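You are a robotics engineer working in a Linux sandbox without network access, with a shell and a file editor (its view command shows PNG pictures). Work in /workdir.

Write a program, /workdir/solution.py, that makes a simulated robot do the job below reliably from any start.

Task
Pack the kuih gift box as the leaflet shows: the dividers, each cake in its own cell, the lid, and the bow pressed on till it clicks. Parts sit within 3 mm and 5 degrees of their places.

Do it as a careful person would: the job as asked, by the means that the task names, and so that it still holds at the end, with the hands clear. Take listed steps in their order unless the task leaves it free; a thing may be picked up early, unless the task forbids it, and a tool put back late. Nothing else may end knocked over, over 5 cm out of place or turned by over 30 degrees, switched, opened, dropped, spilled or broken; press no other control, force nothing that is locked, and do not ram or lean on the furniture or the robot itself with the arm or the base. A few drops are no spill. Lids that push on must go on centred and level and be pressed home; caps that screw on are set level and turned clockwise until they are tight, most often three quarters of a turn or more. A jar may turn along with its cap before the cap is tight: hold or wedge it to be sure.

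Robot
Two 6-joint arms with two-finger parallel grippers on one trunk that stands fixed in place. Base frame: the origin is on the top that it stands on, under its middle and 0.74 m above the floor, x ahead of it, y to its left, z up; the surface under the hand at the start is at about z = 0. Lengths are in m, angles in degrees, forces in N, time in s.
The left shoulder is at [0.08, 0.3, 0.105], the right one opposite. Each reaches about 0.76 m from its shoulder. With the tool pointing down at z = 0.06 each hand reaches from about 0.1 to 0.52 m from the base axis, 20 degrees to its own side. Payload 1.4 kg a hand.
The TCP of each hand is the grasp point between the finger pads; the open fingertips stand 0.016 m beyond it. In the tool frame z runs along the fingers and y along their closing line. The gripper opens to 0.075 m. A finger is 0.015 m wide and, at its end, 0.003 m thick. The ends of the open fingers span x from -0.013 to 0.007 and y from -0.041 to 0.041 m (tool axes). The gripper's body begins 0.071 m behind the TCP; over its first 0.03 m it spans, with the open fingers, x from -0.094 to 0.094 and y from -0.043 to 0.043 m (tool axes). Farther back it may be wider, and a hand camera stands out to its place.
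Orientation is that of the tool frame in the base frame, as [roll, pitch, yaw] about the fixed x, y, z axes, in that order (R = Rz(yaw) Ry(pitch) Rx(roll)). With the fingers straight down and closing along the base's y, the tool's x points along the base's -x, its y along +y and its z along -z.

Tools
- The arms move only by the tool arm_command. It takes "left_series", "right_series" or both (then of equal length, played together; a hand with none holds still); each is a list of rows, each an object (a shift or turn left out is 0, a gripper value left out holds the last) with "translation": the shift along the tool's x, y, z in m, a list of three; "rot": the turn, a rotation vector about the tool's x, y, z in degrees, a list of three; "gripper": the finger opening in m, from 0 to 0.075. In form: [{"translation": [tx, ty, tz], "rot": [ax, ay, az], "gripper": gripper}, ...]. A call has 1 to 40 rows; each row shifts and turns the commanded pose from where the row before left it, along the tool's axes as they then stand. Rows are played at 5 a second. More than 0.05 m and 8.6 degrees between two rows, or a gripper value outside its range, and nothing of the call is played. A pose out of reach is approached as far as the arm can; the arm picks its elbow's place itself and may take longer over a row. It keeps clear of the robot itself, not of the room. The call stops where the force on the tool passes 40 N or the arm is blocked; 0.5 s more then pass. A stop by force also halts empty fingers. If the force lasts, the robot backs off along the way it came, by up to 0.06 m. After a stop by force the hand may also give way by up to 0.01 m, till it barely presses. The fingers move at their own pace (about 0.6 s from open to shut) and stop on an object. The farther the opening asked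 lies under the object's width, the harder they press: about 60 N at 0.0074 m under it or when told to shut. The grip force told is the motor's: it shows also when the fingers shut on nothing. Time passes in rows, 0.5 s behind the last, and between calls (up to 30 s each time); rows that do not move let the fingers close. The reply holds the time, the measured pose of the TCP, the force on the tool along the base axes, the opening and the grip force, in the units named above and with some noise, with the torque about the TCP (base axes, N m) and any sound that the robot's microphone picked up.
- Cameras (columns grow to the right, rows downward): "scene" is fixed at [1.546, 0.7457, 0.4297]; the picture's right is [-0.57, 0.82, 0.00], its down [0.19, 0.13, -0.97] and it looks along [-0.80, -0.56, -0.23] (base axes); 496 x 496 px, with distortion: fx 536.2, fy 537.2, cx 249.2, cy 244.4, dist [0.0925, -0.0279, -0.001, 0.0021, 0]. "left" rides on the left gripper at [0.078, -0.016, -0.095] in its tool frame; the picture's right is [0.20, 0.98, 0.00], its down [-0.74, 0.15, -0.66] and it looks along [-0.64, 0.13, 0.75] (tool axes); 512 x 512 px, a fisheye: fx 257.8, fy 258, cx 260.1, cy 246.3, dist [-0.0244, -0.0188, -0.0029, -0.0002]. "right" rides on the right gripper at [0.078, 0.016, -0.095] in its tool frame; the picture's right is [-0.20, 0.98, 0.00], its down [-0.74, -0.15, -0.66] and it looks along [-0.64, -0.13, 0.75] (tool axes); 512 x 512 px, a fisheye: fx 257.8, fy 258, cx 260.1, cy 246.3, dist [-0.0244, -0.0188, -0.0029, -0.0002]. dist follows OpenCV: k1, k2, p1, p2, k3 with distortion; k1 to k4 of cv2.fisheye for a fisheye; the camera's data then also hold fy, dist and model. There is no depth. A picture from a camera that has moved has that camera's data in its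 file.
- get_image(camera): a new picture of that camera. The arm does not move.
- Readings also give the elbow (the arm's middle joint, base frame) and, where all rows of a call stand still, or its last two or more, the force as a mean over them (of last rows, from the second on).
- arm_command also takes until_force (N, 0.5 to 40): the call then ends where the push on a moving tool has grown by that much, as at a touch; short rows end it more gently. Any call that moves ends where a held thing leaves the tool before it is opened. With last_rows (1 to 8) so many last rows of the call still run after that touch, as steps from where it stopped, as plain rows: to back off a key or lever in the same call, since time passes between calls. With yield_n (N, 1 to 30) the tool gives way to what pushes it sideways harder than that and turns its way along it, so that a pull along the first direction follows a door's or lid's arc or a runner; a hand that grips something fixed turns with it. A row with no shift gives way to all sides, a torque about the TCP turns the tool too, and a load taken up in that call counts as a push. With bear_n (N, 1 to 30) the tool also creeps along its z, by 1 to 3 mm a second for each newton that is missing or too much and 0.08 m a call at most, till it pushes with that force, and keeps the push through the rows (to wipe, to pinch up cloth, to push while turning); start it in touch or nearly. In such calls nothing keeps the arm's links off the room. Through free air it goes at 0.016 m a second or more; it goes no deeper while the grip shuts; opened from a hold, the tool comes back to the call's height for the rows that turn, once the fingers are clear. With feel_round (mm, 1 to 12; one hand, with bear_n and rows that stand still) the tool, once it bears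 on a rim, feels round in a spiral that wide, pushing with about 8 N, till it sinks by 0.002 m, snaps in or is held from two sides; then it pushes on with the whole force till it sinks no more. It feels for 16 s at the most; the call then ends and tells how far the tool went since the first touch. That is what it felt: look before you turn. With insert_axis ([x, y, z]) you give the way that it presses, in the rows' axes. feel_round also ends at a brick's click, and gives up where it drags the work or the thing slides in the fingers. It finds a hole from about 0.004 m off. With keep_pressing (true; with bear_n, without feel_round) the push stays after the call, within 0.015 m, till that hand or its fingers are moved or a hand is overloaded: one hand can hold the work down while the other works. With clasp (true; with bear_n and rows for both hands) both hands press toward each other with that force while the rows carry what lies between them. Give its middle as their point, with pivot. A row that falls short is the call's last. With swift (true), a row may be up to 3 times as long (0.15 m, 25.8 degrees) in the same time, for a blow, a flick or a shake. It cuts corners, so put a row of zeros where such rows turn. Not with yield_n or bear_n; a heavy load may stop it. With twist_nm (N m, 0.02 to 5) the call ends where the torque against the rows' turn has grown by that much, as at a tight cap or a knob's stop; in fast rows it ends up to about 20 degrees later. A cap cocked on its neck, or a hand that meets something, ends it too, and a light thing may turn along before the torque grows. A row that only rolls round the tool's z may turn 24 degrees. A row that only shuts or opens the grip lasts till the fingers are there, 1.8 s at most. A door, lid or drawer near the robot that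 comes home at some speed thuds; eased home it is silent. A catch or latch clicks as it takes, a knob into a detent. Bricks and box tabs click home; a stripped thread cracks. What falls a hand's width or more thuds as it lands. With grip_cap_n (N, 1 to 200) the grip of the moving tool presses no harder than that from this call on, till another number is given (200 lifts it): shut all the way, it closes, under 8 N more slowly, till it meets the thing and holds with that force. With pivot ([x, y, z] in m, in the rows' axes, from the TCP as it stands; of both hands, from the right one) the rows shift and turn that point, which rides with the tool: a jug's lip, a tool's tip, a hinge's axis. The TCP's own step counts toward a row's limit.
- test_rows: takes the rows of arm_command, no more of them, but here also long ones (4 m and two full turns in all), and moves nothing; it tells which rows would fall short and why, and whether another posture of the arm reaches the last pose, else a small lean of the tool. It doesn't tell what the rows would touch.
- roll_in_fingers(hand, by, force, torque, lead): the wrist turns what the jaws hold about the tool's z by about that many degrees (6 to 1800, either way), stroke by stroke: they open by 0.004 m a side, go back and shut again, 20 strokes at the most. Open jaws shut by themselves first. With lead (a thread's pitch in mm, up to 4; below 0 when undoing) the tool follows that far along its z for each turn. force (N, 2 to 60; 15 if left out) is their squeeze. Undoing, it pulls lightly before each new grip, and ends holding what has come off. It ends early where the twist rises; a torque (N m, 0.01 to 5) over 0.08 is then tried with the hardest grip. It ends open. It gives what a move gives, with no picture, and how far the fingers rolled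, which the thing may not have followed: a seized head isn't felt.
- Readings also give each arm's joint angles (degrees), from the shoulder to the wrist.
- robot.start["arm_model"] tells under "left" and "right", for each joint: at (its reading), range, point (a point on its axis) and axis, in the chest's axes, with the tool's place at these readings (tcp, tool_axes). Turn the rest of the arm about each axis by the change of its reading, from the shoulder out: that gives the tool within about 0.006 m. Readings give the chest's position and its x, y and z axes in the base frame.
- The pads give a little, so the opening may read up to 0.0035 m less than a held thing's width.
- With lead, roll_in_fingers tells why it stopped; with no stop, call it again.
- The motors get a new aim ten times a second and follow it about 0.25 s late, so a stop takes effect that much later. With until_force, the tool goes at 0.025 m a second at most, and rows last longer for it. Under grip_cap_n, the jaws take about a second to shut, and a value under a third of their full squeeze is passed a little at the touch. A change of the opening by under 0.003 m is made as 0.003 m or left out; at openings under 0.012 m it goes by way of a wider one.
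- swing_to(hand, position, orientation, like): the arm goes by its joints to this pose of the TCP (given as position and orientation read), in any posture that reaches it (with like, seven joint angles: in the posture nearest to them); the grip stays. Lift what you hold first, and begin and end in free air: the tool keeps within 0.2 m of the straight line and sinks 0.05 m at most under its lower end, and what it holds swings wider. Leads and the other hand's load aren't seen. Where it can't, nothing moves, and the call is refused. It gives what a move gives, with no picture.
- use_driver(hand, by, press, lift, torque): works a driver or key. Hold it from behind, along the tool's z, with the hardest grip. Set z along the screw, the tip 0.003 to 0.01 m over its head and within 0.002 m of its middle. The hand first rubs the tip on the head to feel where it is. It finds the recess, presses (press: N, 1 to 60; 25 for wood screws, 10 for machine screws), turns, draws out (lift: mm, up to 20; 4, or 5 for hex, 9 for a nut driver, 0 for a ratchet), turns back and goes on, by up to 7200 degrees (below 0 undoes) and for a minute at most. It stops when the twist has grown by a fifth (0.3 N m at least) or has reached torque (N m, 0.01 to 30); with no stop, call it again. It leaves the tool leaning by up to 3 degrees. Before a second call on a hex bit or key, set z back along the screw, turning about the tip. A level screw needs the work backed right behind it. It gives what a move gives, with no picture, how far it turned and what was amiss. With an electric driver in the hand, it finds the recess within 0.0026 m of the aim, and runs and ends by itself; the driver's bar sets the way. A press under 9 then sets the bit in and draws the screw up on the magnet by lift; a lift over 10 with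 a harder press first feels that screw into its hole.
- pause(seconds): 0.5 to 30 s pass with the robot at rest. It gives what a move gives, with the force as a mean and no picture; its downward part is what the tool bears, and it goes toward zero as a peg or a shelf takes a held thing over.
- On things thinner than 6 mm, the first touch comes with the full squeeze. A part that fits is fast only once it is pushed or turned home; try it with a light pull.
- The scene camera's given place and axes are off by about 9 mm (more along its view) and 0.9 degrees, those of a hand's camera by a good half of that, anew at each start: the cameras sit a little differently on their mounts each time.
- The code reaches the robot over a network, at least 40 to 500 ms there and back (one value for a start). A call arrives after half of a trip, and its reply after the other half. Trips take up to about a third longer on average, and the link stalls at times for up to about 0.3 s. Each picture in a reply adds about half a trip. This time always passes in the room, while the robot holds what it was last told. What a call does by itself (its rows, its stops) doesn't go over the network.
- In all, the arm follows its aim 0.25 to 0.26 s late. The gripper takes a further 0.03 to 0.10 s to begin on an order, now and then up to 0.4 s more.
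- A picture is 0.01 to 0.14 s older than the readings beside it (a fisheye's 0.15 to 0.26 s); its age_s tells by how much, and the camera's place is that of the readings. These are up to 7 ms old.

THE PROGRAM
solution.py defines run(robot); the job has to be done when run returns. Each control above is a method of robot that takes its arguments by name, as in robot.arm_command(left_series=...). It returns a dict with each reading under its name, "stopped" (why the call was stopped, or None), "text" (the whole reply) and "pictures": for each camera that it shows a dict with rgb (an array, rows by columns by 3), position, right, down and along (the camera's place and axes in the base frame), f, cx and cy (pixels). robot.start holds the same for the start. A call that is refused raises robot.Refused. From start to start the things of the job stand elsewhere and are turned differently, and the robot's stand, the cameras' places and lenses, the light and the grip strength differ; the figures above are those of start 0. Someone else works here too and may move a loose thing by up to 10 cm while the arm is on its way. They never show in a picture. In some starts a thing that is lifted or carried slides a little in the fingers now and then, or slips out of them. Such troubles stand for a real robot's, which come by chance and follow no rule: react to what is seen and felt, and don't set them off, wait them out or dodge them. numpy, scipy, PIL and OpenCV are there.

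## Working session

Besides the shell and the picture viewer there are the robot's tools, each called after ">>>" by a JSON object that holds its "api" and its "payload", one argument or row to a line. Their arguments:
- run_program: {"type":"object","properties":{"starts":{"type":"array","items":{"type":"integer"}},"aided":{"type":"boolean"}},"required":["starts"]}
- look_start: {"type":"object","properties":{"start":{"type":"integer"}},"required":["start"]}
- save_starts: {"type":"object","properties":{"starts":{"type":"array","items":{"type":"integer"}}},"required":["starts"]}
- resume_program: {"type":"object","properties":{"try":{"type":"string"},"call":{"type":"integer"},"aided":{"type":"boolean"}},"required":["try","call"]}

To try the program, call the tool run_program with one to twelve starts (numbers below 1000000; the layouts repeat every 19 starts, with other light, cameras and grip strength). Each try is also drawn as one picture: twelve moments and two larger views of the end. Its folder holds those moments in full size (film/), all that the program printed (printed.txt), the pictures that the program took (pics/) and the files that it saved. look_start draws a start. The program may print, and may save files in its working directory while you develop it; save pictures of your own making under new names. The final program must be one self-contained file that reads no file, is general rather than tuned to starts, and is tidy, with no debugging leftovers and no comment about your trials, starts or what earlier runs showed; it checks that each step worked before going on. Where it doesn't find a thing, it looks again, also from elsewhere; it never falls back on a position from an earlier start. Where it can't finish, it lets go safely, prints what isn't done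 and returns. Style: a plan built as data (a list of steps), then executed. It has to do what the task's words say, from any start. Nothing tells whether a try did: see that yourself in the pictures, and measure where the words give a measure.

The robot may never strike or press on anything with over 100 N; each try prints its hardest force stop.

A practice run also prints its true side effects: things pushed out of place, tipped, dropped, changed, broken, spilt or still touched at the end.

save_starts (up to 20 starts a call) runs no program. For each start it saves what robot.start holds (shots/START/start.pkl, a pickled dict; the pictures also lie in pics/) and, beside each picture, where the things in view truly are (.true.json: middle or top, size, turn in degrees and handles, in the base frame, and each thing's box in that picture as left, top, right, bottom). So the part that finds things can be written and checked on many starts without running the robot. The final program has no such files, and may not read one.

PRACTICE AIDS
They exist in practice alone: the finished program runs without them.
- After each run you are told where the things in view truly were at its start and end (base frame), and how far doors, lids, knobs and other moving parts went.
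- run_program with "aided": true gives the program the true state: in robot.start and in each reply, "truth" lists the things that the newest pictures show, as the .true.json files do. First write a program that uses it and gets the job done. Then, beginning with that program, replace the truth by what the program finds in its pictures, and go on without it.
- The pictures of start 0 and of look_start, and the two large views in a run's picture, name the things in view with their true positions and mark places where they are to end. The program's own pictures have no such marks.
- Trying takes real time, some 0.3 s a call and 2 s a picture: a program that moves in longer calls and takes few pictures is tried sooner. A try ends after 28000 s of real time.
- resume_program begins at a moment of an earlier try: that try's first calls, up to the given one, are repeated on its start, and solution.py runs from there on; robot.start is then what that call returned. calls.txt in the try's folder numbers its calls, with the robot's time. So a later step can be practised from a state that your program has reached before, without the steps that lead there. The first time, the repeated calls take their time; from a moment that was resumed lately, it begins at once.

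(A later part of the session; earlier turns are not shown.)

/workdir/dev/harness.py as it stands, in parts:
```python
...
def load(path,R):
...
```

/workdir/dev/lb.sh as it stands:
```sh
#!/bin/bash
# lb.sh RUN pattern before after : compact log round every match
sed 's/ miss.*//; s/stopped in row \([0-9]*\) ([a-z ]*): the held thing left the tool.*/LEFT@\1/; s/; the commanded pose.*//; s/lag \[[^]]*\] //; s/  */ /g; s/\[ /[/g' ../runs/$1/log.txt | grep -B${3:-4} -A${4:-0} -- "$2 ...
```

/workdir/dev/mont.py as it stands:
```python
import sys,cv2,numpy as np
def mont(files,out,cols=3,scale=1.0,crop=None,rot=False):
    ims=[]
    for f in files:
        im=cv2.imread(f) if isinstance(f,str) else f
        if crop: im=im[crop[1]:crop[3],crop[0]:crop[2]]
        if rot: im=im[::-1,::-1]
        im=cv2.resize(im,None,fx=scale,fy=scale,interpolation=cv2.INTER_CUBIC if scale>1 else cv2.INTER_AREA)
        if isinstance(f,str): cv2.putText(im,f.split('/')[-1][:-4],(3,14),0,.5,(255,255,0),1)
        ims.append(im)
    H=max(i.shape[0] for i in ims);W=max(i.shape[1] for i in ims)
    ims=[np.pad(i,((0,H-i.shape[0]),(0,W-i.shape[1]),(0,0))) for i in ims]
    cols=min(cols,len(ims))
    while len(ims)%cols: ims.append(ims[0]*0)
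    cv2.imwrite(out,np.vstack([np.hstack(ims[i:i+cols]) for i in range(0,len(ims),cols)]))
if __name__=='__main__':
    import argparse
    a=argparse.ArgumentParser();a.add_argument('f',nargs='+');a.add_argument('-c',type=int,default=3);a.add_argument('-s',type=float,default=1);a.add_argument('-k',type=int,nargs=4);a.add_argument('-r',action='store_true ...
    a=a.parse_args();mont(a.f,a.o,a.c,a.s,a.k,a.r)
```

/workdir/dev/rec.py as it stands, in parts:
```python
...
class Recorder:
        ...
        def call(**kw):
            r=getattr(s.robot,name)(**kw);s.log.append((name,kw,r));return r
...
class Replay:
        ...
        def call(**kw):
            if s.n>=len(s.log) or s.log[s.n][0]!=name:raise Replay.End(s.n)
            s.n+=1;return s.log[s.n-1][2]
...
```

>>> {"api": "run_program", "payload": {
  "starts": [139,140,141,142,143,144],
  "aided": true
}}

```text
start 139: the program ran to its end; ended at 2073 s after 576 calls; force stops 0; side effects: none; picture: runs/091_start139/film.png
truly, at the start (base frame, m): gift box middle [0.563, -0.124, 0.019], turned -177.0 degrees; yellow divider middle [0.692, 0.124, 0.017], turned 172.0 degrees; yellow divider middle [0.688, 0.093, 0.017], turned 172.0 degrees; white divider middle [0.683, 0.061, 0.017], turned 172.0 degrees; white divider middle [0.678, 0.029, 0.017], turned 172.0 degrees; yellow tapioca cake middle [0.261, 0.004, 0.018], turned 160.0 degrees; pink layer cake middle [0.341, 0.051, 0.018], turned 167.0 degrees; blue rice cake middle [0.197, 0.021, 0.018], turned 163.0 degrees; green rice cake middle [0.324, -0.013, 0.018], turned 170.0 degrees; red bean cake middle [0.214, 0.085, 0.017], turned 166.0 degrees; green rice cake middle [0.307, -0.077, 0.018], turned 162.0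 degrees; blue rice cake middle [0.18, -0.043, 0.018], turned 169.0 degrees; pink layer cake middle [0.278, 0.068, 0.018], turned 165.0 degrees; yellow tapioca cake middle [0.244, -0.06, 0.018], turned 161.0 degrees; clear lid middle [0.818, -0.207, 0.016], turned -146.0 degrees; ribbon bow middle [0.4, -0.191, 0.018], turned -79.0 degrees
truly, at the end (base frame, m): gift box middle [0.351, 0.22, 0.019], turned 165.0 degrees; yellow divider middle [0.321, 0.227, 0.017], turned 75.0 degrees; yellow divider middle [0.38, 0.211, 0.017], turned 75.0 degrees; white divider middle [0.343, 0.19, 0.017], turned 165.0 degrees; white divider middle [0.359, 0.249, 0.017], turned 165.0 degrees; yellow tapioca cake middle [0.538, 0.001, 0.016], turned -120.0 degrees; pink layer cake middle [0.343, 0.051, 0.018], turned 169.0 degrees; blue rice cake middle [0.197, 0.021, 0.018], turned 163.0 degrees; green rice cake middle [0.322, -0.016, 0.018], turned 173.0 degrees; red bean cake middle [0.217, 0.089, 0.016], turned 166.0 degrees; green rice cake middle [0.307, -0.076, 0.018], turned 162.0 degrees; blue rice cake middle [0.18, -0.042, 0.018], turned 169.0 degrees; pink layer cake middle [0.277, 0.068, 0.018], turned 165.0 degrees; yellow tapioca cake middle [0.243, -0.059, 0.018], turned 161.0 degrees; clear lid middle [0.659, -0.135, 0.016], turned -145.0 degrees; ribbon bow middle [0.4, -0.191, 0.018], turned -79.0 degrees
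DROP yellow cake 90 box [216.5  -1.3  20.2] tray [-29.2 -14.8]
Setback: forced drop
Setback: the hand was stopped
Setback: the yellow cake will not stand upright
Setback: the yellow cake will not stand upright
Setback: the yellow cake will not stand upright
Setback: the arm was stopped on its way
Setback: the yellow cake is not seen
GAVE UP too many setbacks
real 2697s cpu 1073s looks 155 calls 576

start 140: the program ran to its end; ended at 657 s after 290 calls; force stops 0; side effects: kuih piece1 broken; picture: runs/091_start140/film.png
truly, at the start (base frame, m): gift box middle [0.341, 0.253, 0.019], turned -55.0 degrees; yellow divider middle [0.498, 0.481, 0.017], turned -157.0 degrees; yellow divider middle [0.51, 0.451, 0.017], turned -157.0 degrees; white divider middle [0.523, 0.422, 0.017], turned -157.0 degrees; white divider middle [0.535, 0.392, 0.017], turned -157.0 degrees; yellow tapioca cake middle [0.248, -0.094, 0.018], turned -162.0 degrees; pink layer cake middle [0.283, -0.008, 0.018], turned -155.0 degrees; blue rice cake middle [0.188, -0.12, 0.018], turned -159.0 degrees; green rice cake middle [0.309, -0.068, 0.018], turned -152.0 degrees; red bean cake middle [0.162, -0.06, 0.017], turned -156.0 degrees; green rice cake middle [0.335, -0.129, 0.018], turned -160.0 degrees; blue rice cake middle [0.214, -0.181, 0.018], turned -153.0 degrees; pink layer cake middle [0.222, -0.034, 0.018], turned -157.0 degrees; yellow tapioca cake middle [0.274, -0.155, 0.018], turned -161.0 degrees; clear lid middle [0.756, 0.37, 0.016], turned 139.0 degrees; ribbon bow middle [0.538, 0.072, 0.018], turned -31.0 degrees
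truly, at the end (base frame, m): gift box middle [0.342, 0.253, 0.019], turned -55.0 degrees; yellow divider middle [0.359, 0.228, 0.017], turned -145.0 degrees; yellow divider middle [0.325, 0.278, 0.017], turned -145.0 degrees; white divider middle [0.317, 0.236, 0.017], turned 125.0 degrees; white divider middle [0.367, 0.27, 0.017], turned 125.0 degrees; yellow tapioca cake middle [0.325, 0.171, 0.02], turned -145.0 degrees; pink layer cake middle [0.383, 0.192, 0.016], turned -145.0 degrees; blue rice cake middle [0.188, -0.12, 0.018], turned -159.0 degrees; green rice cake middle [0.309, -0.068, 0.018], turned -152.0 degrees; red bean cake middle [0.162, -0.06, 0.017], turned -156.0 degrees; green rice cake middle [0.335, -0.129, 0.018], turned -160.0 degrees; blue rice cake middle [0.214, -0.181, 0.018], turned -153.0 degrees; pink layer cake middle [0.222, -0.034, 0.018], turned -157.0 degrees; yellow tapioca cake middle [0.274, -0.155, 0.018], turned -161.0 degrees; clear lid middle [0.667, 0.287, 0.016], turned 138.0 degrees; ribbon bow middle [0.538, 0.072, 0.018], turned -31.0 degrees
DROP pink cake 0 box [ 0.5 61.9 20.2] tray [ 222.4 -234.6]
Setback: forced drop
Setback: the hand was stopped
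Setback: the hand met something
Setback: the pink cake is not where it was
Setback: the hand met something
Setback: the grip on the pink cake is amiss
Setback: the hand was stopped
GAVE UP too many setbacks
real 898s cpu 219s looks 89 calls 290

start 141: the program ran to its end; ended at 958 s after 493 calls; force stops 0; side effects: none; picture: runs/091_start141/film.png
truly, at the start (base frame, m): gift box middle [0.319, 0.327, 0.019], turned -128.0 degrees; yellow divider middle [0.487, 0.551, 0.017], turned -147.0 degrees; yellow divider middle [0.504, 0.525, 0.017], turned -147.0 degrees; white divider middle [0.522, 0.498, 0.017], turned -147.0 degrees; white divider middle [0.539, 0.471, 0.017], turned -147.0 degrees; yellow tapioca cake middle [0.238, 0.041, 0.018], turned -146.0 degrees; pink layer cake middle [0.249, 0.134, 0.018], turned -139.0 degrees; blue rice cake middle [0.187, 0.0, 0.018], turned -143.0 degrees; green rice cake middle [0.29, 0.083, 0.018], turned -136.0 degrees; red bean cake middle [0.146, 0.052, 0.017], turned -140.0 degrees; green rice cake middle [0.331, 0.031, 0.018], turned -144.0 degrees; blue rice cake middle [0.228, -0.051, 0.018], turned -137.0 degrees; pink layer cake middle [0.197, 0.093, 0.018], turned -141.0 degrees; yellow tapioca cake middle [0.28, -0.01, 0.018], turned -145.0 degrees; clear lid middle [0.577, 0.257, 0.016], turned -51.0 degrees; ribbon bow middle [0.404, 0.173, 0.018], turned -172.0 degrees
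truly, at the end (base frame, m): gift box middle [0.32, 0.328, 0.019], turned -128.0 degrees; yellow divider middle [0.344, 0.309, 0.017], turned -128.0 degrees; yellow divider middle [0.296, 0.347, 0.017], turned -128.0 degrees; white divider middle [0.301, 0.304, 0.017], turned 142.0 degrees; white divider middle [0.339, 0.352, 0.017], turned 142.0 degrees; yellow tapioca cake middle [0.329, 0.243, 0.02], turned -128.0 degrees; pink layer cake middle [0.367, 0.29, 0.02], turned -128.0 degrees; blue rice cake middle [0.405, 0.338, 0.02], turned -128.0 degrees; green rice cake middle [0.282, 0.28, 0.02], turned -38.0 degrees; red bean cake middle [0.319, 0.328, 0.019], turned -67.0 degrees; green rice cake middle [0.357, 0.376, 0.02], turned -38.0 degrees; blue rice cake middle [0.233, 0.317, 0.02], turned -128.0 degrees; pink layer cake middle [0.272, 0.365, 0.02], turned -128.0 degrees; yellow tapioca cake middle [0.309, 0.413, 0.02], turned -38.0 degrees; clear lid middle [0.321, 0.328, 0.042], turned -38.0 degrees; ribbon bow middle [0.321, 0.328, 0.061], turned -144.0 degrees
RESURVEY [np.float64(0.9), np.float64(0.81)] [-1.8  2.1 -1.3] [1.2 1.5 1.6]
DROP pink cake 0 box [173.1  71.3  17.9] tray [ 65.3 -89.6]
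Setback: forced drop
Setback: the hand was stopped
DROP green cake 0 box [188.8 114.1  17.9] tray [ 19.2 -84.9]
Setback: forced drop
DROP blue cake 0 box [233.3 141.7  17.9] tray [-17.6 -47.9]
Setback: forced drop
Setback: the bow is not where it was
ALL DONE
SCORE 15 parts, worst yc 1.6 mm, yd 0 deg | 0.2 0.2 0.2 0.2 1.6 0.8 1.2 0.6 0.8 1.5 0.4 0.6 1.0 1.0 1.0
real 1274s cpu 271s looks 153 calls 492

start 142: the program ran to its end; ended at 1104 s after 488 calls; force stops 0; side effects: none; picture: runs/091_start142/film.png
truly, at the start (base frame, m): gift box middle [0.559, 0.216, 0.019], turned 70.0 degrees; yellow divider middle [0.794, 0.191, 0.017], turned -176.0 degrees; yellow divider middle [0.796, 0.16, 0.017], turned -176.0 degrees; white divider middle [0.798, 0.128, 0.017], turned -176.0 degrees; white divider middle [0.8, 0.096, 0.017], turned -176.0 degrees; yellow tapioca cake middle [0.256, 0.047, 0.018], turned 158.0 degrees; pink layer cake middle [0.338, 0.09, 0.018], turned 165.0 degrees; blue rice cake middle [0.193, 0.066, 0.018], turned 161.0 degrees; green rice cake middle [0.319, 0.027, 0.018], turned 168.0 degrees; red bean cake middle [0.212, 0.129, 0.017], turned 164.0 degrees; green rice cake middle [0.3, -0.036, 0.018], turned 160.0 degrees; blue rice cake middle [0.173, 0.003, 0.018], turned 167.0 degrees; pink layer cake middle [0.275, 0.11, 0.018], turned 163.0 degrees; yellow tapioca cake middle [0.236, -0.016, 0.018], turned 159.0 degrees; clear lid middle [0.558, -0.036, 0.016], turned -88.0 degrees; ribbon bow middle [0.369, -0.192, 0.018], turned 148.0 degrees
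truly, at the end (base frame, m): gift box middle [0.376, 0.287, 0.019], turned 112.0 degrees; yellow divider middle [0.348, 0.276, 0.017], turned 112.0 degrees; yellow divider middle [0.405, 0.299, 0.017], turned 112.0 degrees; white divider middle [0.387, 0.259, 0.017], turned -158.0 degrees; white divider middle [0.365, 0.316, 0.017], turned -158.0 degrees; yellow tapioca cake middle [0.455, 0.254, 0.02], turned -68.0 degrees; pink layer cake middle [0.432, 0.311, 0.02], turned -68.0 degrees; blue rice cake middle [0.408, 0.366, 0.02], turned 112.0 degrees; green rice cake middle [0.319, 0.027, 0.018], turned 168.0 degrees; red bean cake middle [0.352, 0.216, 0.02], turned 52.0 degrees; green rice cake middle [0.3, -0.036, 0.018], turned 160.0 degrees; blue rice cake middle [0.173, 0.003, 0.018], turned 167.0 degrees; pink layer cake middle [0.275, 0.11, 0.018], turned 163.0 degrees; yellow tapioca cake middle [0.236, -0.016, 0.018], turned 159.0 degrees; clear lid middle [0.558, -0.036, 0.016], turned -88.0 degrees; ribbon bow middle [0.369, -0.192, 0.018], turned 148.0 degrees
DROP yellow cake 0 box [60.  65.2 19.6] tray [-131.6 -261. ]
Setback: forced drop
DROP pink cake 90 box [56.2 17.7 21.8] tray [ -92.9 -233.3]
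Setback: forced drop
DROP blue cake 90 box [-3.2 12.7 21.8] tray [ -51.5 -275.7]
Setback: forced drop
Setback: the hand met something
DROP red cake 159 box [ 59.5 -43.2  19.8] tray [ -48.1 -191.7]
Setback: forced drop
Setback: the grip on the red cake is amiss
Setback: the red cake is not seen
Setback: the red cake is not seen
Setback: the hand met something
Setback: the red cake is not seen
Setback: the hand met something
GAVE UP too many setbacks
real 1484s cpu 384s looks 146 calls 488

start 143: the program ran to its end; ended at 1880 s after 780 calls; force stops 0; side effects: none; picture: runs/091_start143/film.png
truly, at the start (base frame, m): gift box middle [0.492, 0.149, 0.019], turned -22.0 degrees; yellow divider middle [0.764, 0.138, 0.017], turned -175.0 degrees; yellow divider middle [0.767, 0.106, 0.017], turned -175.0 degrees; white divider middle [0.77, 0.075, 0.017], turned -175.0 degrees; white divider middle [0.772, 0.043, 0.017], turned -175.0 degrees; yellow tapioca cake middle [0.206, 0.092, 0.018], turned 180.0 degrees; pink layer cake middle [0.267, 0.163, 0.018], turned -173.0 degrees; blue rice cake middle [0.14, 0.087, 0.018], turned -177.0 degrees; green rice cake middle [0.272, 0.097, 0.018], turned -170.0 degrees; red bean cake middle [0.135, 0.153, 0.017], turned -174.0 degrees; green rice cake middle [0.277, 0.032, 0.018], turned -178.0 degrees; blue rice cake middle [0.146, 0.021, 0.018], turned -171.0 degrees; pink layer cake middle [0.201, 0.158, 0.018], turned -175.0 degrees; yellow tapioca cake middle [0.212, 0.026, 0.018], turned -179.0 degrees; clear lid middle [0.747, -0.099, 0.016], turned 89.0 degrees; ribbon bow middle [0.224, -0.241, 0.018], turned -65.0 degrees
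truly, at the end (base frame, m): gift box middle [0.437, 0.108, 0.019], turned -81.0 degrees; yellow divider middle [0.407, 0.102, 0.017], turned 99.0 degrees; yellow divider middle [0.467, 0.112, 0.017], turned 99.0 degrees; white divider middle [0.433, 0.138, 0.017], turned -171.0 degrees; white divider middle [0.442, 0.077, 0.017], turned -171.0 degrees; yellow tapioca cake middle [0.368, 0.159, 0.02], turned -81.0 degrees; pink layer cake middle [0.376, 0.098, 0.02], turned -171.0 degrees; blue rice cake middle [0.387, 0.037, 0.02], turned -171.0 degrees; green rice cake middle [0.428, 0.168, 0.02], turned -170.0 degrees; red bean cake middle [0.437, 0.108, 0.019], turned 122.0 degrees; green rice cake middle [0.446, 0.049, 0.02], turned -81.0 degrees; blue rice cake middle [0.487, 0.178, 0.02], turned 10.0 degrees; pink layer cake middle [0.497, 0.118, 0.02], turned -81.0 degrees; yellow tapioca cake middle [0.507, 0.057, 0.02], turned -81.0 degrees; clear lid middle [0.436, 0.109, 0.042], turned 99.0 degrees; ribbon bow middle [0.436, 0.109, 0.061], turned -14.0 degrees
Setback: the hand was stopped
DROP blue cake 58 box [-60.  112.   23.9] tray [-124.4   72.8]
Setback: forced drop
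DROP red cake 37 box [ -4.8 108.4  21. ] tray [-123.7   17.1]
Setback: forced drop
Setback: the hand was stopped
DROP green cake 90 box [-67.8   0.1  21.9] tray [-236.8   70.9]
Setback: forced drop
Setback: the bow is caught on its way down
Setback: the bow is caught on its way down
Setback: the bow is caught on its way down
Setback: the bow is caught on its way down
ALL DONE
SCORE 15 parts, worst cl 1.4 mm, bc 1 deg | 1.2 0.8 0.8 0.9 0.8 0.4 0.9 0.5 1.4 0.7 0.6 1.4 0.0 1.4 1.4
real 2405s cpu 650s looks 220 calls 779

start 144: the program ran to its end; ended at 1043 s after 467 calls; force stops 0; side effects: none; picture: runs/091_start144/film.png
truly, at the start (base frame, m): gift box middle [0.541, -0.002, 0.019], turned -93.0 degrees; yellow divider middle [0.792, 0.099, 0.017], turned 170.0 degrees; yellow divider middle [0.787, 0.067, 0.017], turned 170.0 degrees; white divider middle [0.782, 0.036, 0.017], turned 170.0 degrees; white divider middle [0.776, 0.004, 0.017], turned 170.0 degrees; yellow tapioca cake middle [0.268, 0.056, 0.018], turned 158.0 degrees; pink layer cake middle [0.351, 0.1, 0.018], turned 165.0 degrees; blue rice cake middle [0.205, 0.075, 0.018], turned 161.0 degrees; green rice cake middle [0.331, 0.036, 0.018], turned 168.0 degrees; red bean cake middle [0.225, 0.138, 0.017], turned 164.0 degrees; green rice cake middle [0.312, -0.027, 0.018], turned 160.0 degrees; blue rice cake middle [0.186, 0.012, 0.018], turned 167.0 degrees; pink layer cake middle [0.288, 0.119, 0.018], turned 163.0 degrees; yellow tapioca cake middle [0.249, -0.007, 0.018], turned 159.0 degrees; clear lid middle [0.807, -0.17, 0.016], turned -173.0 degrees; ribbon bow middle [0.242, -0.157, 0.018], turned -56.0 degrees
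truly, at the end (base frame, m): gift box middle [0.511, 0.06, 0.019], turned -107.0 degrees; yellow divider middle [0.52, 0.089, 0.017], turned 163.0 degrees; yellow divider middle [0.502, 0.03, 0.017], turned 163.0 degrees; white divider middle [0.482, 0.069, 0.017], turned 73.0 degrees; white divider middle [0.54, 0.05, 0.017], turned 73.0 degrees; yellow tapioca cake middle [0.435, 0.02, 0.02], turned 163.0 degrees; pink layer cake middle [0.351, 0.099, 0.018], turned 165.0 degrees; blue rice cake middle [0.205, 0.075, 0.018], turned 161.0 degrees; green rice cake middle [0.331, 0.036, 0.018], turned 168.0 degrees; red bean cake middle [0.504, 0.057, 0.019], turned -173.0 degrees; green rice cake middle [0.312, -0.027, 0.018], turned 160.0 degrees; blue rice cake middle [0.551, -0.017, 0.02], turned -107.0 degrees; pink layer cake middle [0.493, 0.001, 0.02], turned -107.0 degrees; yellow tapioca cake middle [0.249, -0.007, 0.018], turned 159.0 degrees; clear lid middle [0.646, -0.171, 0.016], turned -173.0 degrees; ribbon bow middle [0.242, -0.157, 0.018], turned -56.0 degrees
Setback: the white divider is caught on its way down
Setback: the white divider is caught on its way down
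Setback: the white divider is caught on its way down
Setback: the white divider is caught on its way down
Setback: the white divider is caught on its way down
Setback: the white divider is caught on its way down
DROP pink cake 0 box [162.5  22.5  46.1] tray [-67.7 -53. ]
Setback: forced drop
DROP red cake 0 box [ 8.   4.5 18.9] tray [-222.3  -70.7]
Setback: forced drop
Setback: there is no way to take the red cake to its place
Setback: there is no way to take the red cake to its place
Setback: there is no way to take the red cake to its place
Setback: there is no way to take the red cake to its place
Setback: there is no way to take the red cake to its place
Setback: there is no way to take the red cake to its place
GAVE UP too many setbacks
real 1379s cpu 332s looks 132 calls 467
```

```bash
cd /workdir/dev; ./lb.sh 091_start144 'white divider is caught' 14 0 | head -50 | cut -c1-150; grep -E "WAY white|STEP put in the white|STAND" ../runs/091_start144/log.txt
```

```text
look 53 left wd:93,93/130/970/180 box:69,89/1600/42229/126 inhand [-9.8 0.1 57.2 162.9 -0. -76.7]
 177 t319 l 2 p [513.9 -37.1 74.4] F [-10.8 5.5 -2.9] w1.9 g54.9 
look 54 left wd:90,91/118/956/180 box:71,83/1540/41085/128 inhand [-9.9 0. 57.1 -162.9 0. 76.6]
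 179 t322 l 3 p [515.5 -37.5 74.4] F [-3.5 2.1 -1.2] w1.9 g55.1 
 180 t323 l 3 p [515.5 -37.6 74.4] F [-0.4 0.2 -0.4] w1.9 g54.9 
 181 t324 l 3 p [513.9 -38.5 71.4] F [1. 0. -0.3] w1.9 g55.4 
 182 t325 l 3 p [513.9 -38.3 71.4] F [1.7 -1.1 0.1] w1.9 g55.4 
 183 t327 l 3 p [513.8 -36.8 70.8] F [-2.5 1. -1.3] w1.9 g55.1 
look 55 left wd:80,95/128/957/180 box:66,83/1500/40874/127 inhand [-9.9 0. 57. -162.9 0. 76.5]
 185 t329 l 3 p [515.5 -38.8 76.3] F [-0.1 -0.2 -0.6] w1.9 g54.6 
 186 t330 l 3 p [514.5 -37.9 73.1] F [2.2 -0.6 0.8] w1.9 g54.8 
 187 t332 l 6 p [513.8 -46.3 68.8] F [-11.9 5.9 -2.3] w1.9 g54.9 
 188 t335 l 13 p [515.1 -51.5 54.2] F [-3.8 1.3 0.2] w1.9 g55.2 
 189 t337 l 7 p [515.1 -52.6 50.1] F [-0.7 -0.3 4.1] w1.9 g55.5 
SETBACK the white divider is caught on its way down
 190 t339 l 4 p [515.1 -52.6 50.1] F [0.3 0.1 3.2] w1.9 g55.1 
 191 t341 l 9 p [514.8 -51.5 98.8] F [6.7 -2.6 2.3] w1.9 g54.6 
WAY white divider left 0.6 tilt 50 at [50.2 0.1 28.8]
 192 t342 l 3 p [512.7 -42.4 79.5] F [5.8 -2.8 1.6] w1.9 g55.0 
look 56 left wd:89,84/118/934/179 box:66,85/1550/43497/127 inhand [-10. 0. 57. -162.9 0. 76.4]
 194 t345 l 5 p [514.3 -35.9 74.1] F [2.8 -0.8 0.6] w1.9 g54.9 
look 57 left wd:79,90/128/993/178 box:69,87/1555/40080/128 inhand [-10. 0. 57. -162.9 0. 76.4]
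 196 t348 l 3 p [514.2 -36.6 70.2] F [3.3 -1.3 0.5] w1.9 g55.1 
 197 t349 l 3 p [513.3 -37.1 71. ] F [3.6 -1.6 1.1] w1.9 g55.0 
 198 t350 l 3 p [512.4 -37.3 70.9] F [-3.9 1.9 -0.9] w1.9 g54.5 
 199 t351 l 3 p [514.1 -38.2 71.7] F [-3.2 1.5 -0.9] w1.9 g55.2 
look 58 left wd:79,95/128/971/179 box:69,85/1545/41626/127 inhand [-10. 0. 56.9 -162.9 0.1 76.3]
 201 t354 l 5 p [513.1 -49.2 72.5] F [-1.2 1.4 -0.9] w1.9 g54.8 
 202 t357 l 12 p [514.3 -51.8 54.7] F [-2.4 0.8 0.4] w1.9 g54.8 
SETBACK the white divider is caught on its way down
 203 t358 l 4 p [514.4 -51.7 54.8] F [-1.4 0.7 0.3] w1.9 g55.2 
 204 t361 l 8 p [514.4 -51.7 106.3] F [-4.6 1.9 -1.8] w1.9 g55.1 
WAY white divider left 0.7 tilt 50 at [50.2 0.1 28.7]
 205 t362 l 3 p [514.2 -44.4 81.4] F [8.1 -3.5 1.4] w1.9 g55.5 
look 59 left wd:97,93/116/938/179 box:70,86/1610/44452/125 inhand [-12.3 0.3 55.1 -164.3 0.3 73.5]
 207 t365 l 5 p [513.8 -38. 76.2] F [-3.2 2. -1.7] w1.9 g54.8 
look 60 left wd:81,93/124/974/179 box:58,87/1705/40625/126 inhand [-12.1 0.2 54.8 -164.1 0.4 73.5]
 209 t367 l 3 p [514.8 -40.1 74.3] F [0.9 0.6 1.6] w1.9 g55.1 
 210 t368 l 3 p [513.5 -39.5 69.6] F [0.3 0.3 -0.1] w1.9 g55.3 
look 61 left wd:83,86/120/970/178 box:66,87/1570/42380/126 inhand [-11.8 0.1 54.5 -164. 0.4 73.6]
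 212 t371 l 6 p [513.2 -48.2 72.6] F [-2.9 3.4 -0.4] w1.9 g55.0 
 213 t374 l 11 p [514.5 -53.5 56.8] F [-11.8 4.3 -1.9] w1.9 g54.9 
SETBACK the white divider is caught on its way down
 214 t376 l 4 p [514.4 -53.5 57.3] F [-2.7 1.2 0.2] w1.9 g55.2 
 215 t378 l 8 p [514.2 -52.9 108.8] F [-5.4 1.9 -2.6] w1.9 g55.0 
WAY white divider left 0.9 tilt 48 at [48.6 0.1 27.4]
 216 t379 l 3 p [513.8 -45.6 80.2] F [5.5 -2.7 0.6] w1.9 g55.3 
look 62 left wd:90,86/118/958/179 box:71,89/1610/44963/125 inhand [-11.7 0.1 54.2 -164. 0.5 73.6]
 218 t382 l 5 p [514.8 -38.9 78. ] F [-1.6 0.8 0. ] w1.9 g55.2 
look 63 left wd:89,89/118/953/179 box:52,90/1950/40094/126 inhand [-11.5 0. 53.8 -163.9 0.5 73.6]
STAND 4 left [544.3  -4.3] 177 -> [ 472.3 -100.3] 177 rel 0 10s
STAND 4 None 0s
STEP put in the white divider of picture 3
WAY white divider left 1.7 tilt 46 at [59.7 -0.  27.3]
STEP put in the white divider of picture 3
WAY white divider left 2.2 tilt 50 at [51.9 -0.  26.9]
WAY white divider left 0.6 tilt 50 at [50.2  0.1 28.8]
WAY white divider left 0.7 tilt 50 at [50.2  0.1 28.7]
WAY white divider left 0.9 tilt 48 at [48.6  0.1 27.4]
WAY white divider left 1.0 tilt 48 at [47.6  0.  27.1]
WAY white divider left 1.1 tilt 49 at [46.7 -0.  26.9]
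WAY white divider left 1.2 tilt 49 at [46.4 -0.  26.8]
STAND 11 right [483.8 -98.2] 179 -> [507.8  69.8] 164 rel 0 22s
STAND 11 None 1s
STAND 8 None 27s
STAND 8 None 26s
STAND 8 None 24s
STAND 8 None 26s
STAND 8 None 26s
STAND 8 None 27s
```

```bash
cd /workdir/dev; ./lb.sh 091_start143 'bow is caught' 6 0 | cut -c1-150; sed -n '/STEP press the bow/,$p' ../runs/091_start143/log.txt | grep -E "WAY|SITS"; sed -n '/STEP press the bow/,$p' ../runs/091_start143/log.txt | tac | grep -m1 -A12 "w57" | tac | sed 's/ miss.*//; s/lag \[[^]]*\] //; s/  */ /g' | cut -c1-150
```

```text
 623 t1592 r 3 p [431.5 106.8 90.3] F [2.9 2.9 1.7] w44.1 g7.4 
 624 t1593 r 3 p [432.5 105.8 89.4] F [2.2 3.2 1.2] w44.1 g7.5 
look 185 right bow:50,81/200/3946/85 lid:93,94/1555/6071/120 inhand [11.4 -0. 24.3 -136.1 -78.5 42.6]
 626 t1596 r 3 p [433. 106.2 88.1] F [2.7 3.3 1.4] w44.1 g7.6 
 627 t1597 r 3 p [432.2 105.7 85.7] F [3. 3.5 0.8] w44.1 g7.2 
 628 t1599 r 6 p [433.2 106.7 82. ] F [-2.6 -3. 1.4] w44.1 g7.5 
SETBACK the bow is caught on its way down
--
look 193 right bow:44,81/198/4004/84 lid:91,94/1545/6111/122 inhand [12.3 -0.1 23.9 -135.6 -78.3 43.4]
 658 t1656 r 3 p [434.3 105.2 87.9] F [-3.4 -3.7 -1.2] w44.1 g7.0 
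 659 t1657 r 3 p [433.1 106.4 87.3] F [-1. -1.1 0.6] w44.1 g6.5 
 660 t1658 r 3 p [433.4 105.8 85.6] F [-3. -2.8 -1.6] w44.1 g6.6 
 661 t1659 r 3 p [434.3 105.3 85.9] F [-2. -1.5 -1.5] w44.1 g6.3 
 662 t1661 r 5 p [435.4 107.4 81.4] F [3.1 3.1 2.5] w44.5 g6.3 
SETBACK the bow is caught on its way down
--
 690 t1715 r 3 p [430.4 105.4 86.3] F [3.3 4.2 0.9] w44.1 g7.3 
 691 t1716 r 3 p [430.9 104.9 89.9] F [-2.5 -2.9 -1.4] w44.1 g7.4 
 692 t1717 r 3 p [429.9 107. 87.1] F [0.8 0.5 0.6] w44.1 g6.9 
 693 t1718 r 3 p [429.6 106.4 87.7] F [-2.2 -2.4 -1.3] w44.1 g7.0 
 694 t1720 r 3 p [430.9 105.1 88.5] F [-1.7 -1.9 -0.6] w44.1 g7.3 
 695 t1721 r 6 p [432.5 108.7 81.8] F [-1.3 -3.1 1.5] w44.1 g7.9 
SETBACK the bow is caught on its way down
--
 726 t1780 r 3 p [433.4 104.8 91.8] F [2.4 2.6 1.3] w45.2 g7.6 
 727 t1781 r 3 p [433.8 104.5 91.7] F [-0.2 -0.4 -0.1] w45.2 g7.6 
 728 t1782 r 3 p [433.1 103.7 88.3] F [3.7 4. 1.4] w45.2 g7.5 
 729 t1784 r 3 p [431.5 103.7 87.2] F [2.7 3.5 0.8] w45.2 g7.3 
 730 t1785 r 3 p [432.1 103.4 88.5] F [-1.5 -1.3 -2.5] w45.2 g7.3 
 731 t1786 r 6 p [434.3 105.6 84.5] F [1.1 0.8 1.8] w45.2 g6.4 
SETBACK the bow is caught on its way down
WAY bow right 1.3 tilt 35 at [ 2.5  4.4 28.5]
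WAY bow right 1.2 tilt 35 at [ 2.5  4.4 28.5]
WAY bow right 1.3 tilt 35 at [ 2.5  4.4 28.5]
WAY bow right 1.4 tilt 35 at [ 1.3  4.9 28.5]
WAY bow right 1.3 tilt 35 at [ 1.3  4.9 28.5]
SITS bow True [ 0.6 -0.1  0.5] 0.5 -29.8
SITS bow True [0.6 0.1 0.3] 0.5 -29.6
look 216 right bow:52,85/204/4035/82 lid:95,88/1545/5138/124 inhand [ 12.9 0. 27.5 -122.2 -93.8 38.7]
 757 t1838 r 3 p [430.7 104.8 92.9] F [-2.9 -2.9 -1. ] w45.2 g7.7 
look 217 right bow:55,84/208/4082/82 lid:85,87/1560/4725/119 inhand [ 12.9 0. 27.5 -122.3 -93.8 38.7]
 759 t1840 r 3 p [430.6 105.1 91. ] F [2.2 2.2 1.1] w45.2 g7.5 
 760 t1842 r 6 p [430.8 104.8 75.3] F [2.3 1.6 2. ] w45.2 g7.7 
 761 t1844 r 3 p [430.9 105.1 73.6] F [3.6 3.5 2.2] w45.2 g7.1 
 762 t1845 r 4 p [431.1 105.5 73.2] F [2.9 1.9 1.9] w45.2 g7.2 
 763 t1846 r 2 p [431.2 105.4 73.1] F [1.2 1.1 1.1] w57.0 g0.0 
 764 t1848 r 7 p [430. 105.2 121.6] F [-2.4 -1.3 -1.5] w57.0 g0.1 
look 218 right bow:67,92/228/3521/97 
SITS bow True [ 0.6 -0.1 0.5] 0.5 -29.8
 766 t1853 r 14 p [ 262.8 -200.5 276.6] F [0.9 1.4 2.5] w57.0 g0.1 
 767 t1856 r 14 p [ 209.3 -419.1 311.5] F [1.3 0.5 2.2] w57.0 g0.1 
```

```bash
cd /workdir/dev; cat > tr.py <<'E'
"""tr.py RUN c0 c1 name holder : true pose of the moving thing in the holder's axes, call by call."""
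import sys,pickle,numpy as np
np.set_printoptions(precision=1,suppress=True)
start,log=pickle.load(open(f'/workdir/runs/{sys.argv[1]}/rec.pkl','rb'))
for n in range(int(sys.argv[2]),int(sys.argv[3])+1):
    name,kw,r=log[n-1];tr=r.get('truth') or []
    side=kw.get('camera') or ('left' if 'left_series' in kw else 'right')
    p=np.array(r.get(side+'_position',[0,0,0]))
    ts=[t for t in tr if sys.argv[4] in t['name']];hs=[t for t in tr if sys.argv[5] in t['name']]
    if ts and hs:
        t=max(ts,key=lambda t:t['centre'][2]);h=hs[0];a=np.radians(h['yaw']);R=np.array([[np.cos(a),np.sin(a),0],[-np.sin(a),np.cos(a),0],[0,0,1]])
        print(n,name[:3],p*1e3,'rel',R@(np.array(t['centre'])-h['centre'])*1e3,t['yaw']-h['yaw'],t.get('tilt'),'h',h['centre'],h['yaw'])
    else:print(n,name[:3],len(tr))
E
python3 tr.py 091_start144 183 204 'white div' 'box'; python3 mont.py ../runs/091_start144/L0{55,58,61}.jpg -c 3 -s .7
```

```text
183 arm [510.5 -36.9  77.3] rel [-7.5 29.9 33. ] 180.0 1 h [0.48, -0.094, 0.019] -91.0
184 get [0. 0. 0.] rel [-7.5 29.9 33. ] 180.0 1 h [0.48, -0.094, 0.019] -91.0
185 arm [512.1 -39.1  83.5] rel [-5.6 31.9 39. ] 180.0 1 h [0.48, -0.094, 0.019] -91.0
186 arm [511.3 -38.   80.2] rel [-6.5 30.9 36. ] 180.0 1 h [0.48, -0.094, 0.019] -91.0
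187 arm [509.6 -47.7  76. ] rel [ 1.5 31.  32. ] 180.0 1 h [0.48, -0.094, 0.019] -91.0
188 arm [511.5 -50.9  61.8] rel [ 9.5 30.2 23. ] 180.0 5 h [0.48, -0.094, 0.019] -91.0
189 arm [511.4 -51.9  57.8] rel [ 9.5 31.2 21. ] 179.0 7 h [0.48, -0.094, 0.019] -91.0
190 arm [511.4 -51.9  57.8] rel [ 9.5 31.2 21. ] 179.0 7 h [0.48, -0.094, 0.019] -91.0
191 arm [511.4 -50.3 106.3] rel [ 8.5 31.2 68. ] 179.0 6 h [0.48, -0.094, 0.019] -91.0
192 arm [509.3 -41.5  86.7] rel [-0.5 29.  46. ] 180.0 3 h [0.48, -0.094, 0.019] -91.0
193 get [0. 0. 0.] rel [-0.5 29.  46. ] 180.0 3 h [0.48, -0.094, 0.019] -91.0
194 arm [510.5 -36.7  80.9] rel [-9.5 30.8 37. ] 180.0 1 h [0.48, -0.094, 0.019] -91.0
195 get [0. 0. 0.] rel [-9.5 30.8 37. ] 180.0 1 h [0.48, -0.094, 0.019] -91.0
196 arm [510.1 -37.9  77.3] rel [-7.5 29.9 33. ] 180.0 1 h [0.48, -0.094, 0.019] -91.0
197 arm [509.2 -38.4  78.1] rel [-7.5 29.9 34. ] 180.0 1 h [0.48, -0.094, 0.019] -91.0
198 arm [508.3 -38.6  78. ] rel [-7.5 28.9 34. ] 180.0 1 h [0.48, -0.094, 0.019] -91.0
199 arm [510.2 -39.2  78.8] rel [-6.5 30.9 35. ] 180.0 1 h [0.48, -0.094, 0.019] -91.0
200 get [0. 0. 0.] rel [-6.5 30.9 35. ] 180.0 1 h [0.48, -0.094, 0.019] -91.0
201 arm [508.9 -50.5  79.8] rel [ 4.5 30.1 36. ] 180.0 1 h [0.48, -0.094, 0.019] -91.0
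202 arm [510.8 -51.3  62.3] rel [ 8.5 31.2 23. ] 180.0 5 h [0.48, -0.094, 0.019] -91.0
203 arm [510.9 -51.2  62.4] rel [ 8.5 31.2 23. ] 180.0 5 h [0.48, -0.094, 0.019] -91.0
204 arm [511.1 -50.6 113.8] rel [ 8.5 30.2 75. ] 180.0 5 h [0.48, -0.094, 0.019] -91.0
```

View /workdir/dev/v.png

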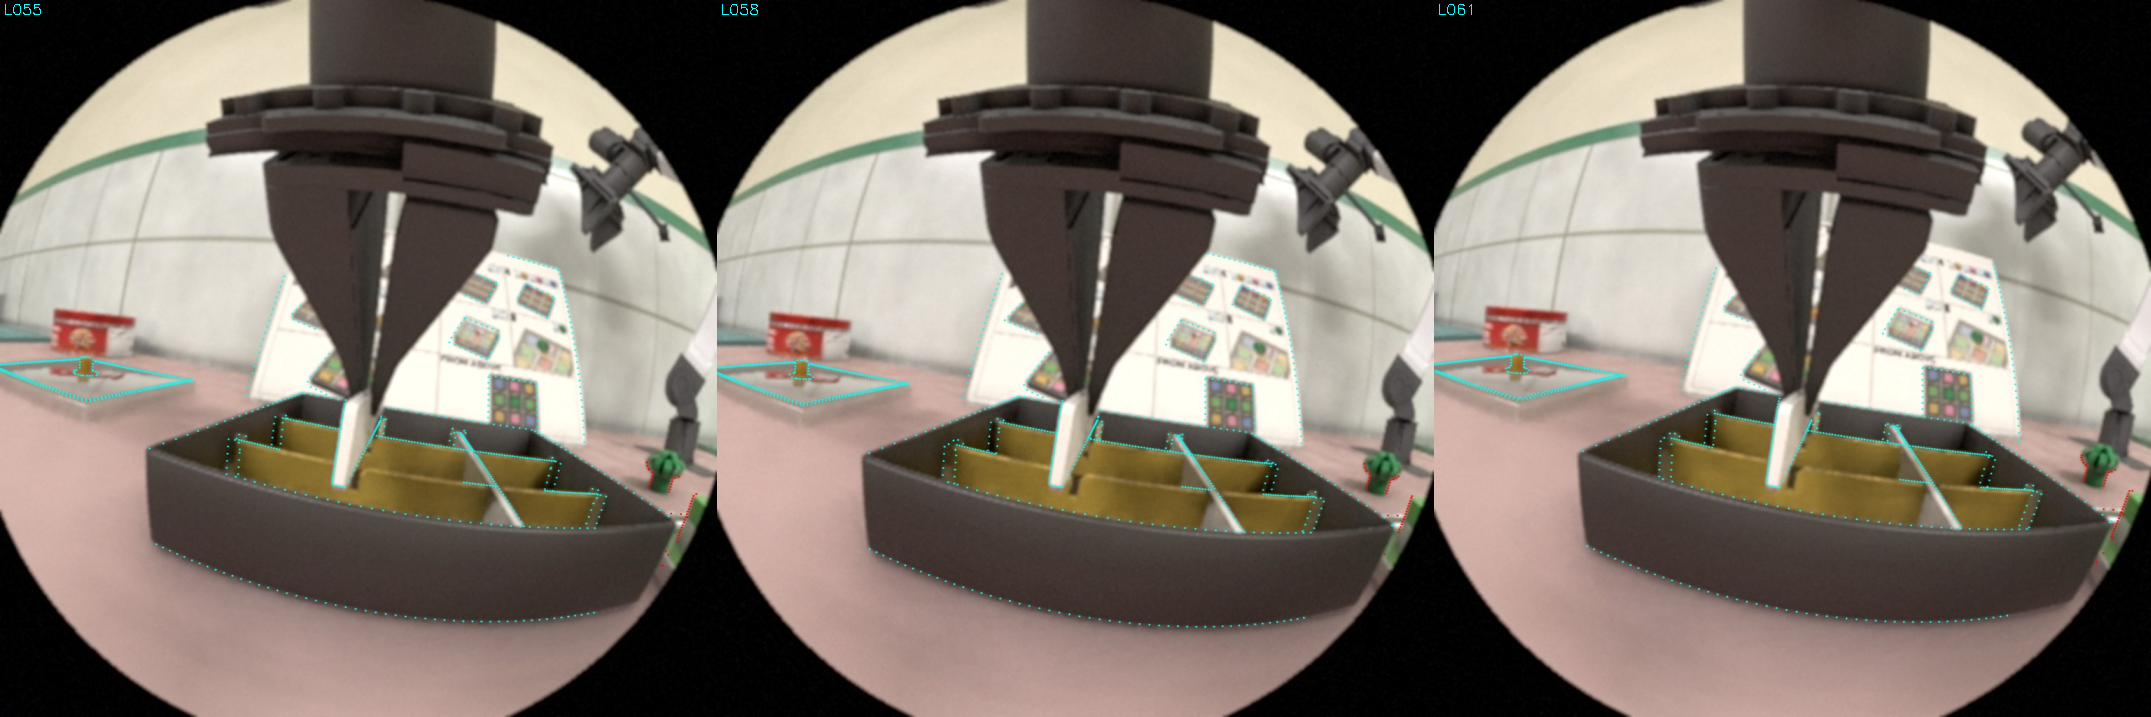

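```bash
cd /workdir/dev; python3 mont.py ../runs/091_start144/L0{50,51,52,53,55,64}.jpg -c 3 -s 2 -k 380 500 660 760; ./lb.sh 091_start144 'tilt 50 at \[51.9' 0 16 | cut -c1-140;  python3 tr.py 091_start144 166 178 'white div' 'box' | cut -c1-70
```

```text
WAY white divider left 2.2 tilt 50 at [51.9 -0. 26.9]
 163 t294 r 12 p [315.7 -373.8 257.5] F [0.7 0.3 -2. ] w75.0 g0.1 
 164 t296 r 8 p [205.5 -432.3 326.4] F [0.3 0.9 -4. ] w75.0 g0.1 
 165 t301 l 22 p [658.7 70.2 77.9] F [-8.6 3.8 -1.3] w17.0 g0.0 
look 50 left wd:82,85/206/1124/113 
 167 t304 l 6 p [676.1 62.6 47.4] F [-12.4 4.2 -0.9] w17.0 g0.1 
look 51 left wd:80,85/184/1629/92 
 169 t306 l 4 p [678.3 63.1 36.5] F [1.2 -1.3 1.4] w17.0 g0.0 
 170 t308 l 3 p [678.6 63.3 33.9] F [-8. 2.6 -0.5] w17.0 g0.0 
 171 t309 l 2 p [679.8 63. 36.4] F [-4.6 1.7 -0.2] w1.9 g55.7 
 172 t311 l 8 p [680.1 63. 84.1] F [-5.6 2.3 -0.6] w1.9 g54.9 
look 52 left wd:76,68/122/991/115 inhand [-9.3 -0. 57.5 -162.6 -0. 77.2]
 174 t316 l 15 p [514.3 -25.3 114.6] F [8.6 -3.1 1.9] w1.9 g55.1 
 175 t317 l 4 p [516.5 -42.9 87.6] F [0.8 -0. 1.3] w1.9 g54.9 
look 53 left wd:93,93/130/970/180 box:69,89/1600/42229/126 inhand [-9.8 0.1 57.2 162.9 -0. -76.7]
 177 t319 l 2 p [513.9 -37.1 74.4] F [-10.8 5.5 -2.9] w1.9 g54.9 
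look 54 left wd:90,91/118/956/180 box:71,83/1540/41085/128 inhand [-9.9 0. 57.1 -162.9 0. 76.6]
166 get [0. 0. 0.] rel [  0.5 -30.   -2. ] 180.0 0 h [0.48, -0.094, 0.
167 arm [673.7  64.   54.5] rel [  0.5 -30.   -2. ] 180.0 0 h [0.48, -
168 get [0. 0. 0.] rel [  0.5 -30.   -2. ] 180.0 0 h [0.48, -0.094, 0.
169 arm [675.8  64.8  43.5] rel [  0.5 -30.   -2. ] 180.0 0 h [0.48, -
170 arm [676.1  65.   40.9] rel [  0.5 -30.   -2. ] 180.0 0 h [0.48, -
171 arm [677.2  64.3  43.4] rel [-147.3  244.5    3. ] 254.0 4 h [0.48
172 arm [677.6  64.5  91.2] rel [-147.3  244.5   51. ] 254.0 3 h [0.48
173 get [0. 0. 0.] rel [-147.3  244.5   51. ] 254.0 3 h [0.48, -0.094,
174 arm [510.3 -25.  121.3] rel [-18.5  30.7  81. ] 181.0 4 h [0.48, -
175 arm [512.2 -42.9  94.7] rel [-0.6 33.  55. ] 180.0 4 h [0.48, -0.0
176 get [0. 0. 0.] rel [-0.6 33.  55. ] 180.0 4 h [0.48, -0.094, 0.019
177 arm [509.8 -38.2  81.3] rel [-7.5 29.9 38. ] 180.0 1 h [0.48, -0.0
178 get [0. 0. 0.] rel [-7.5 30.9 38. ] 180.0 1 h [0.48, -0.094, 0.019
```

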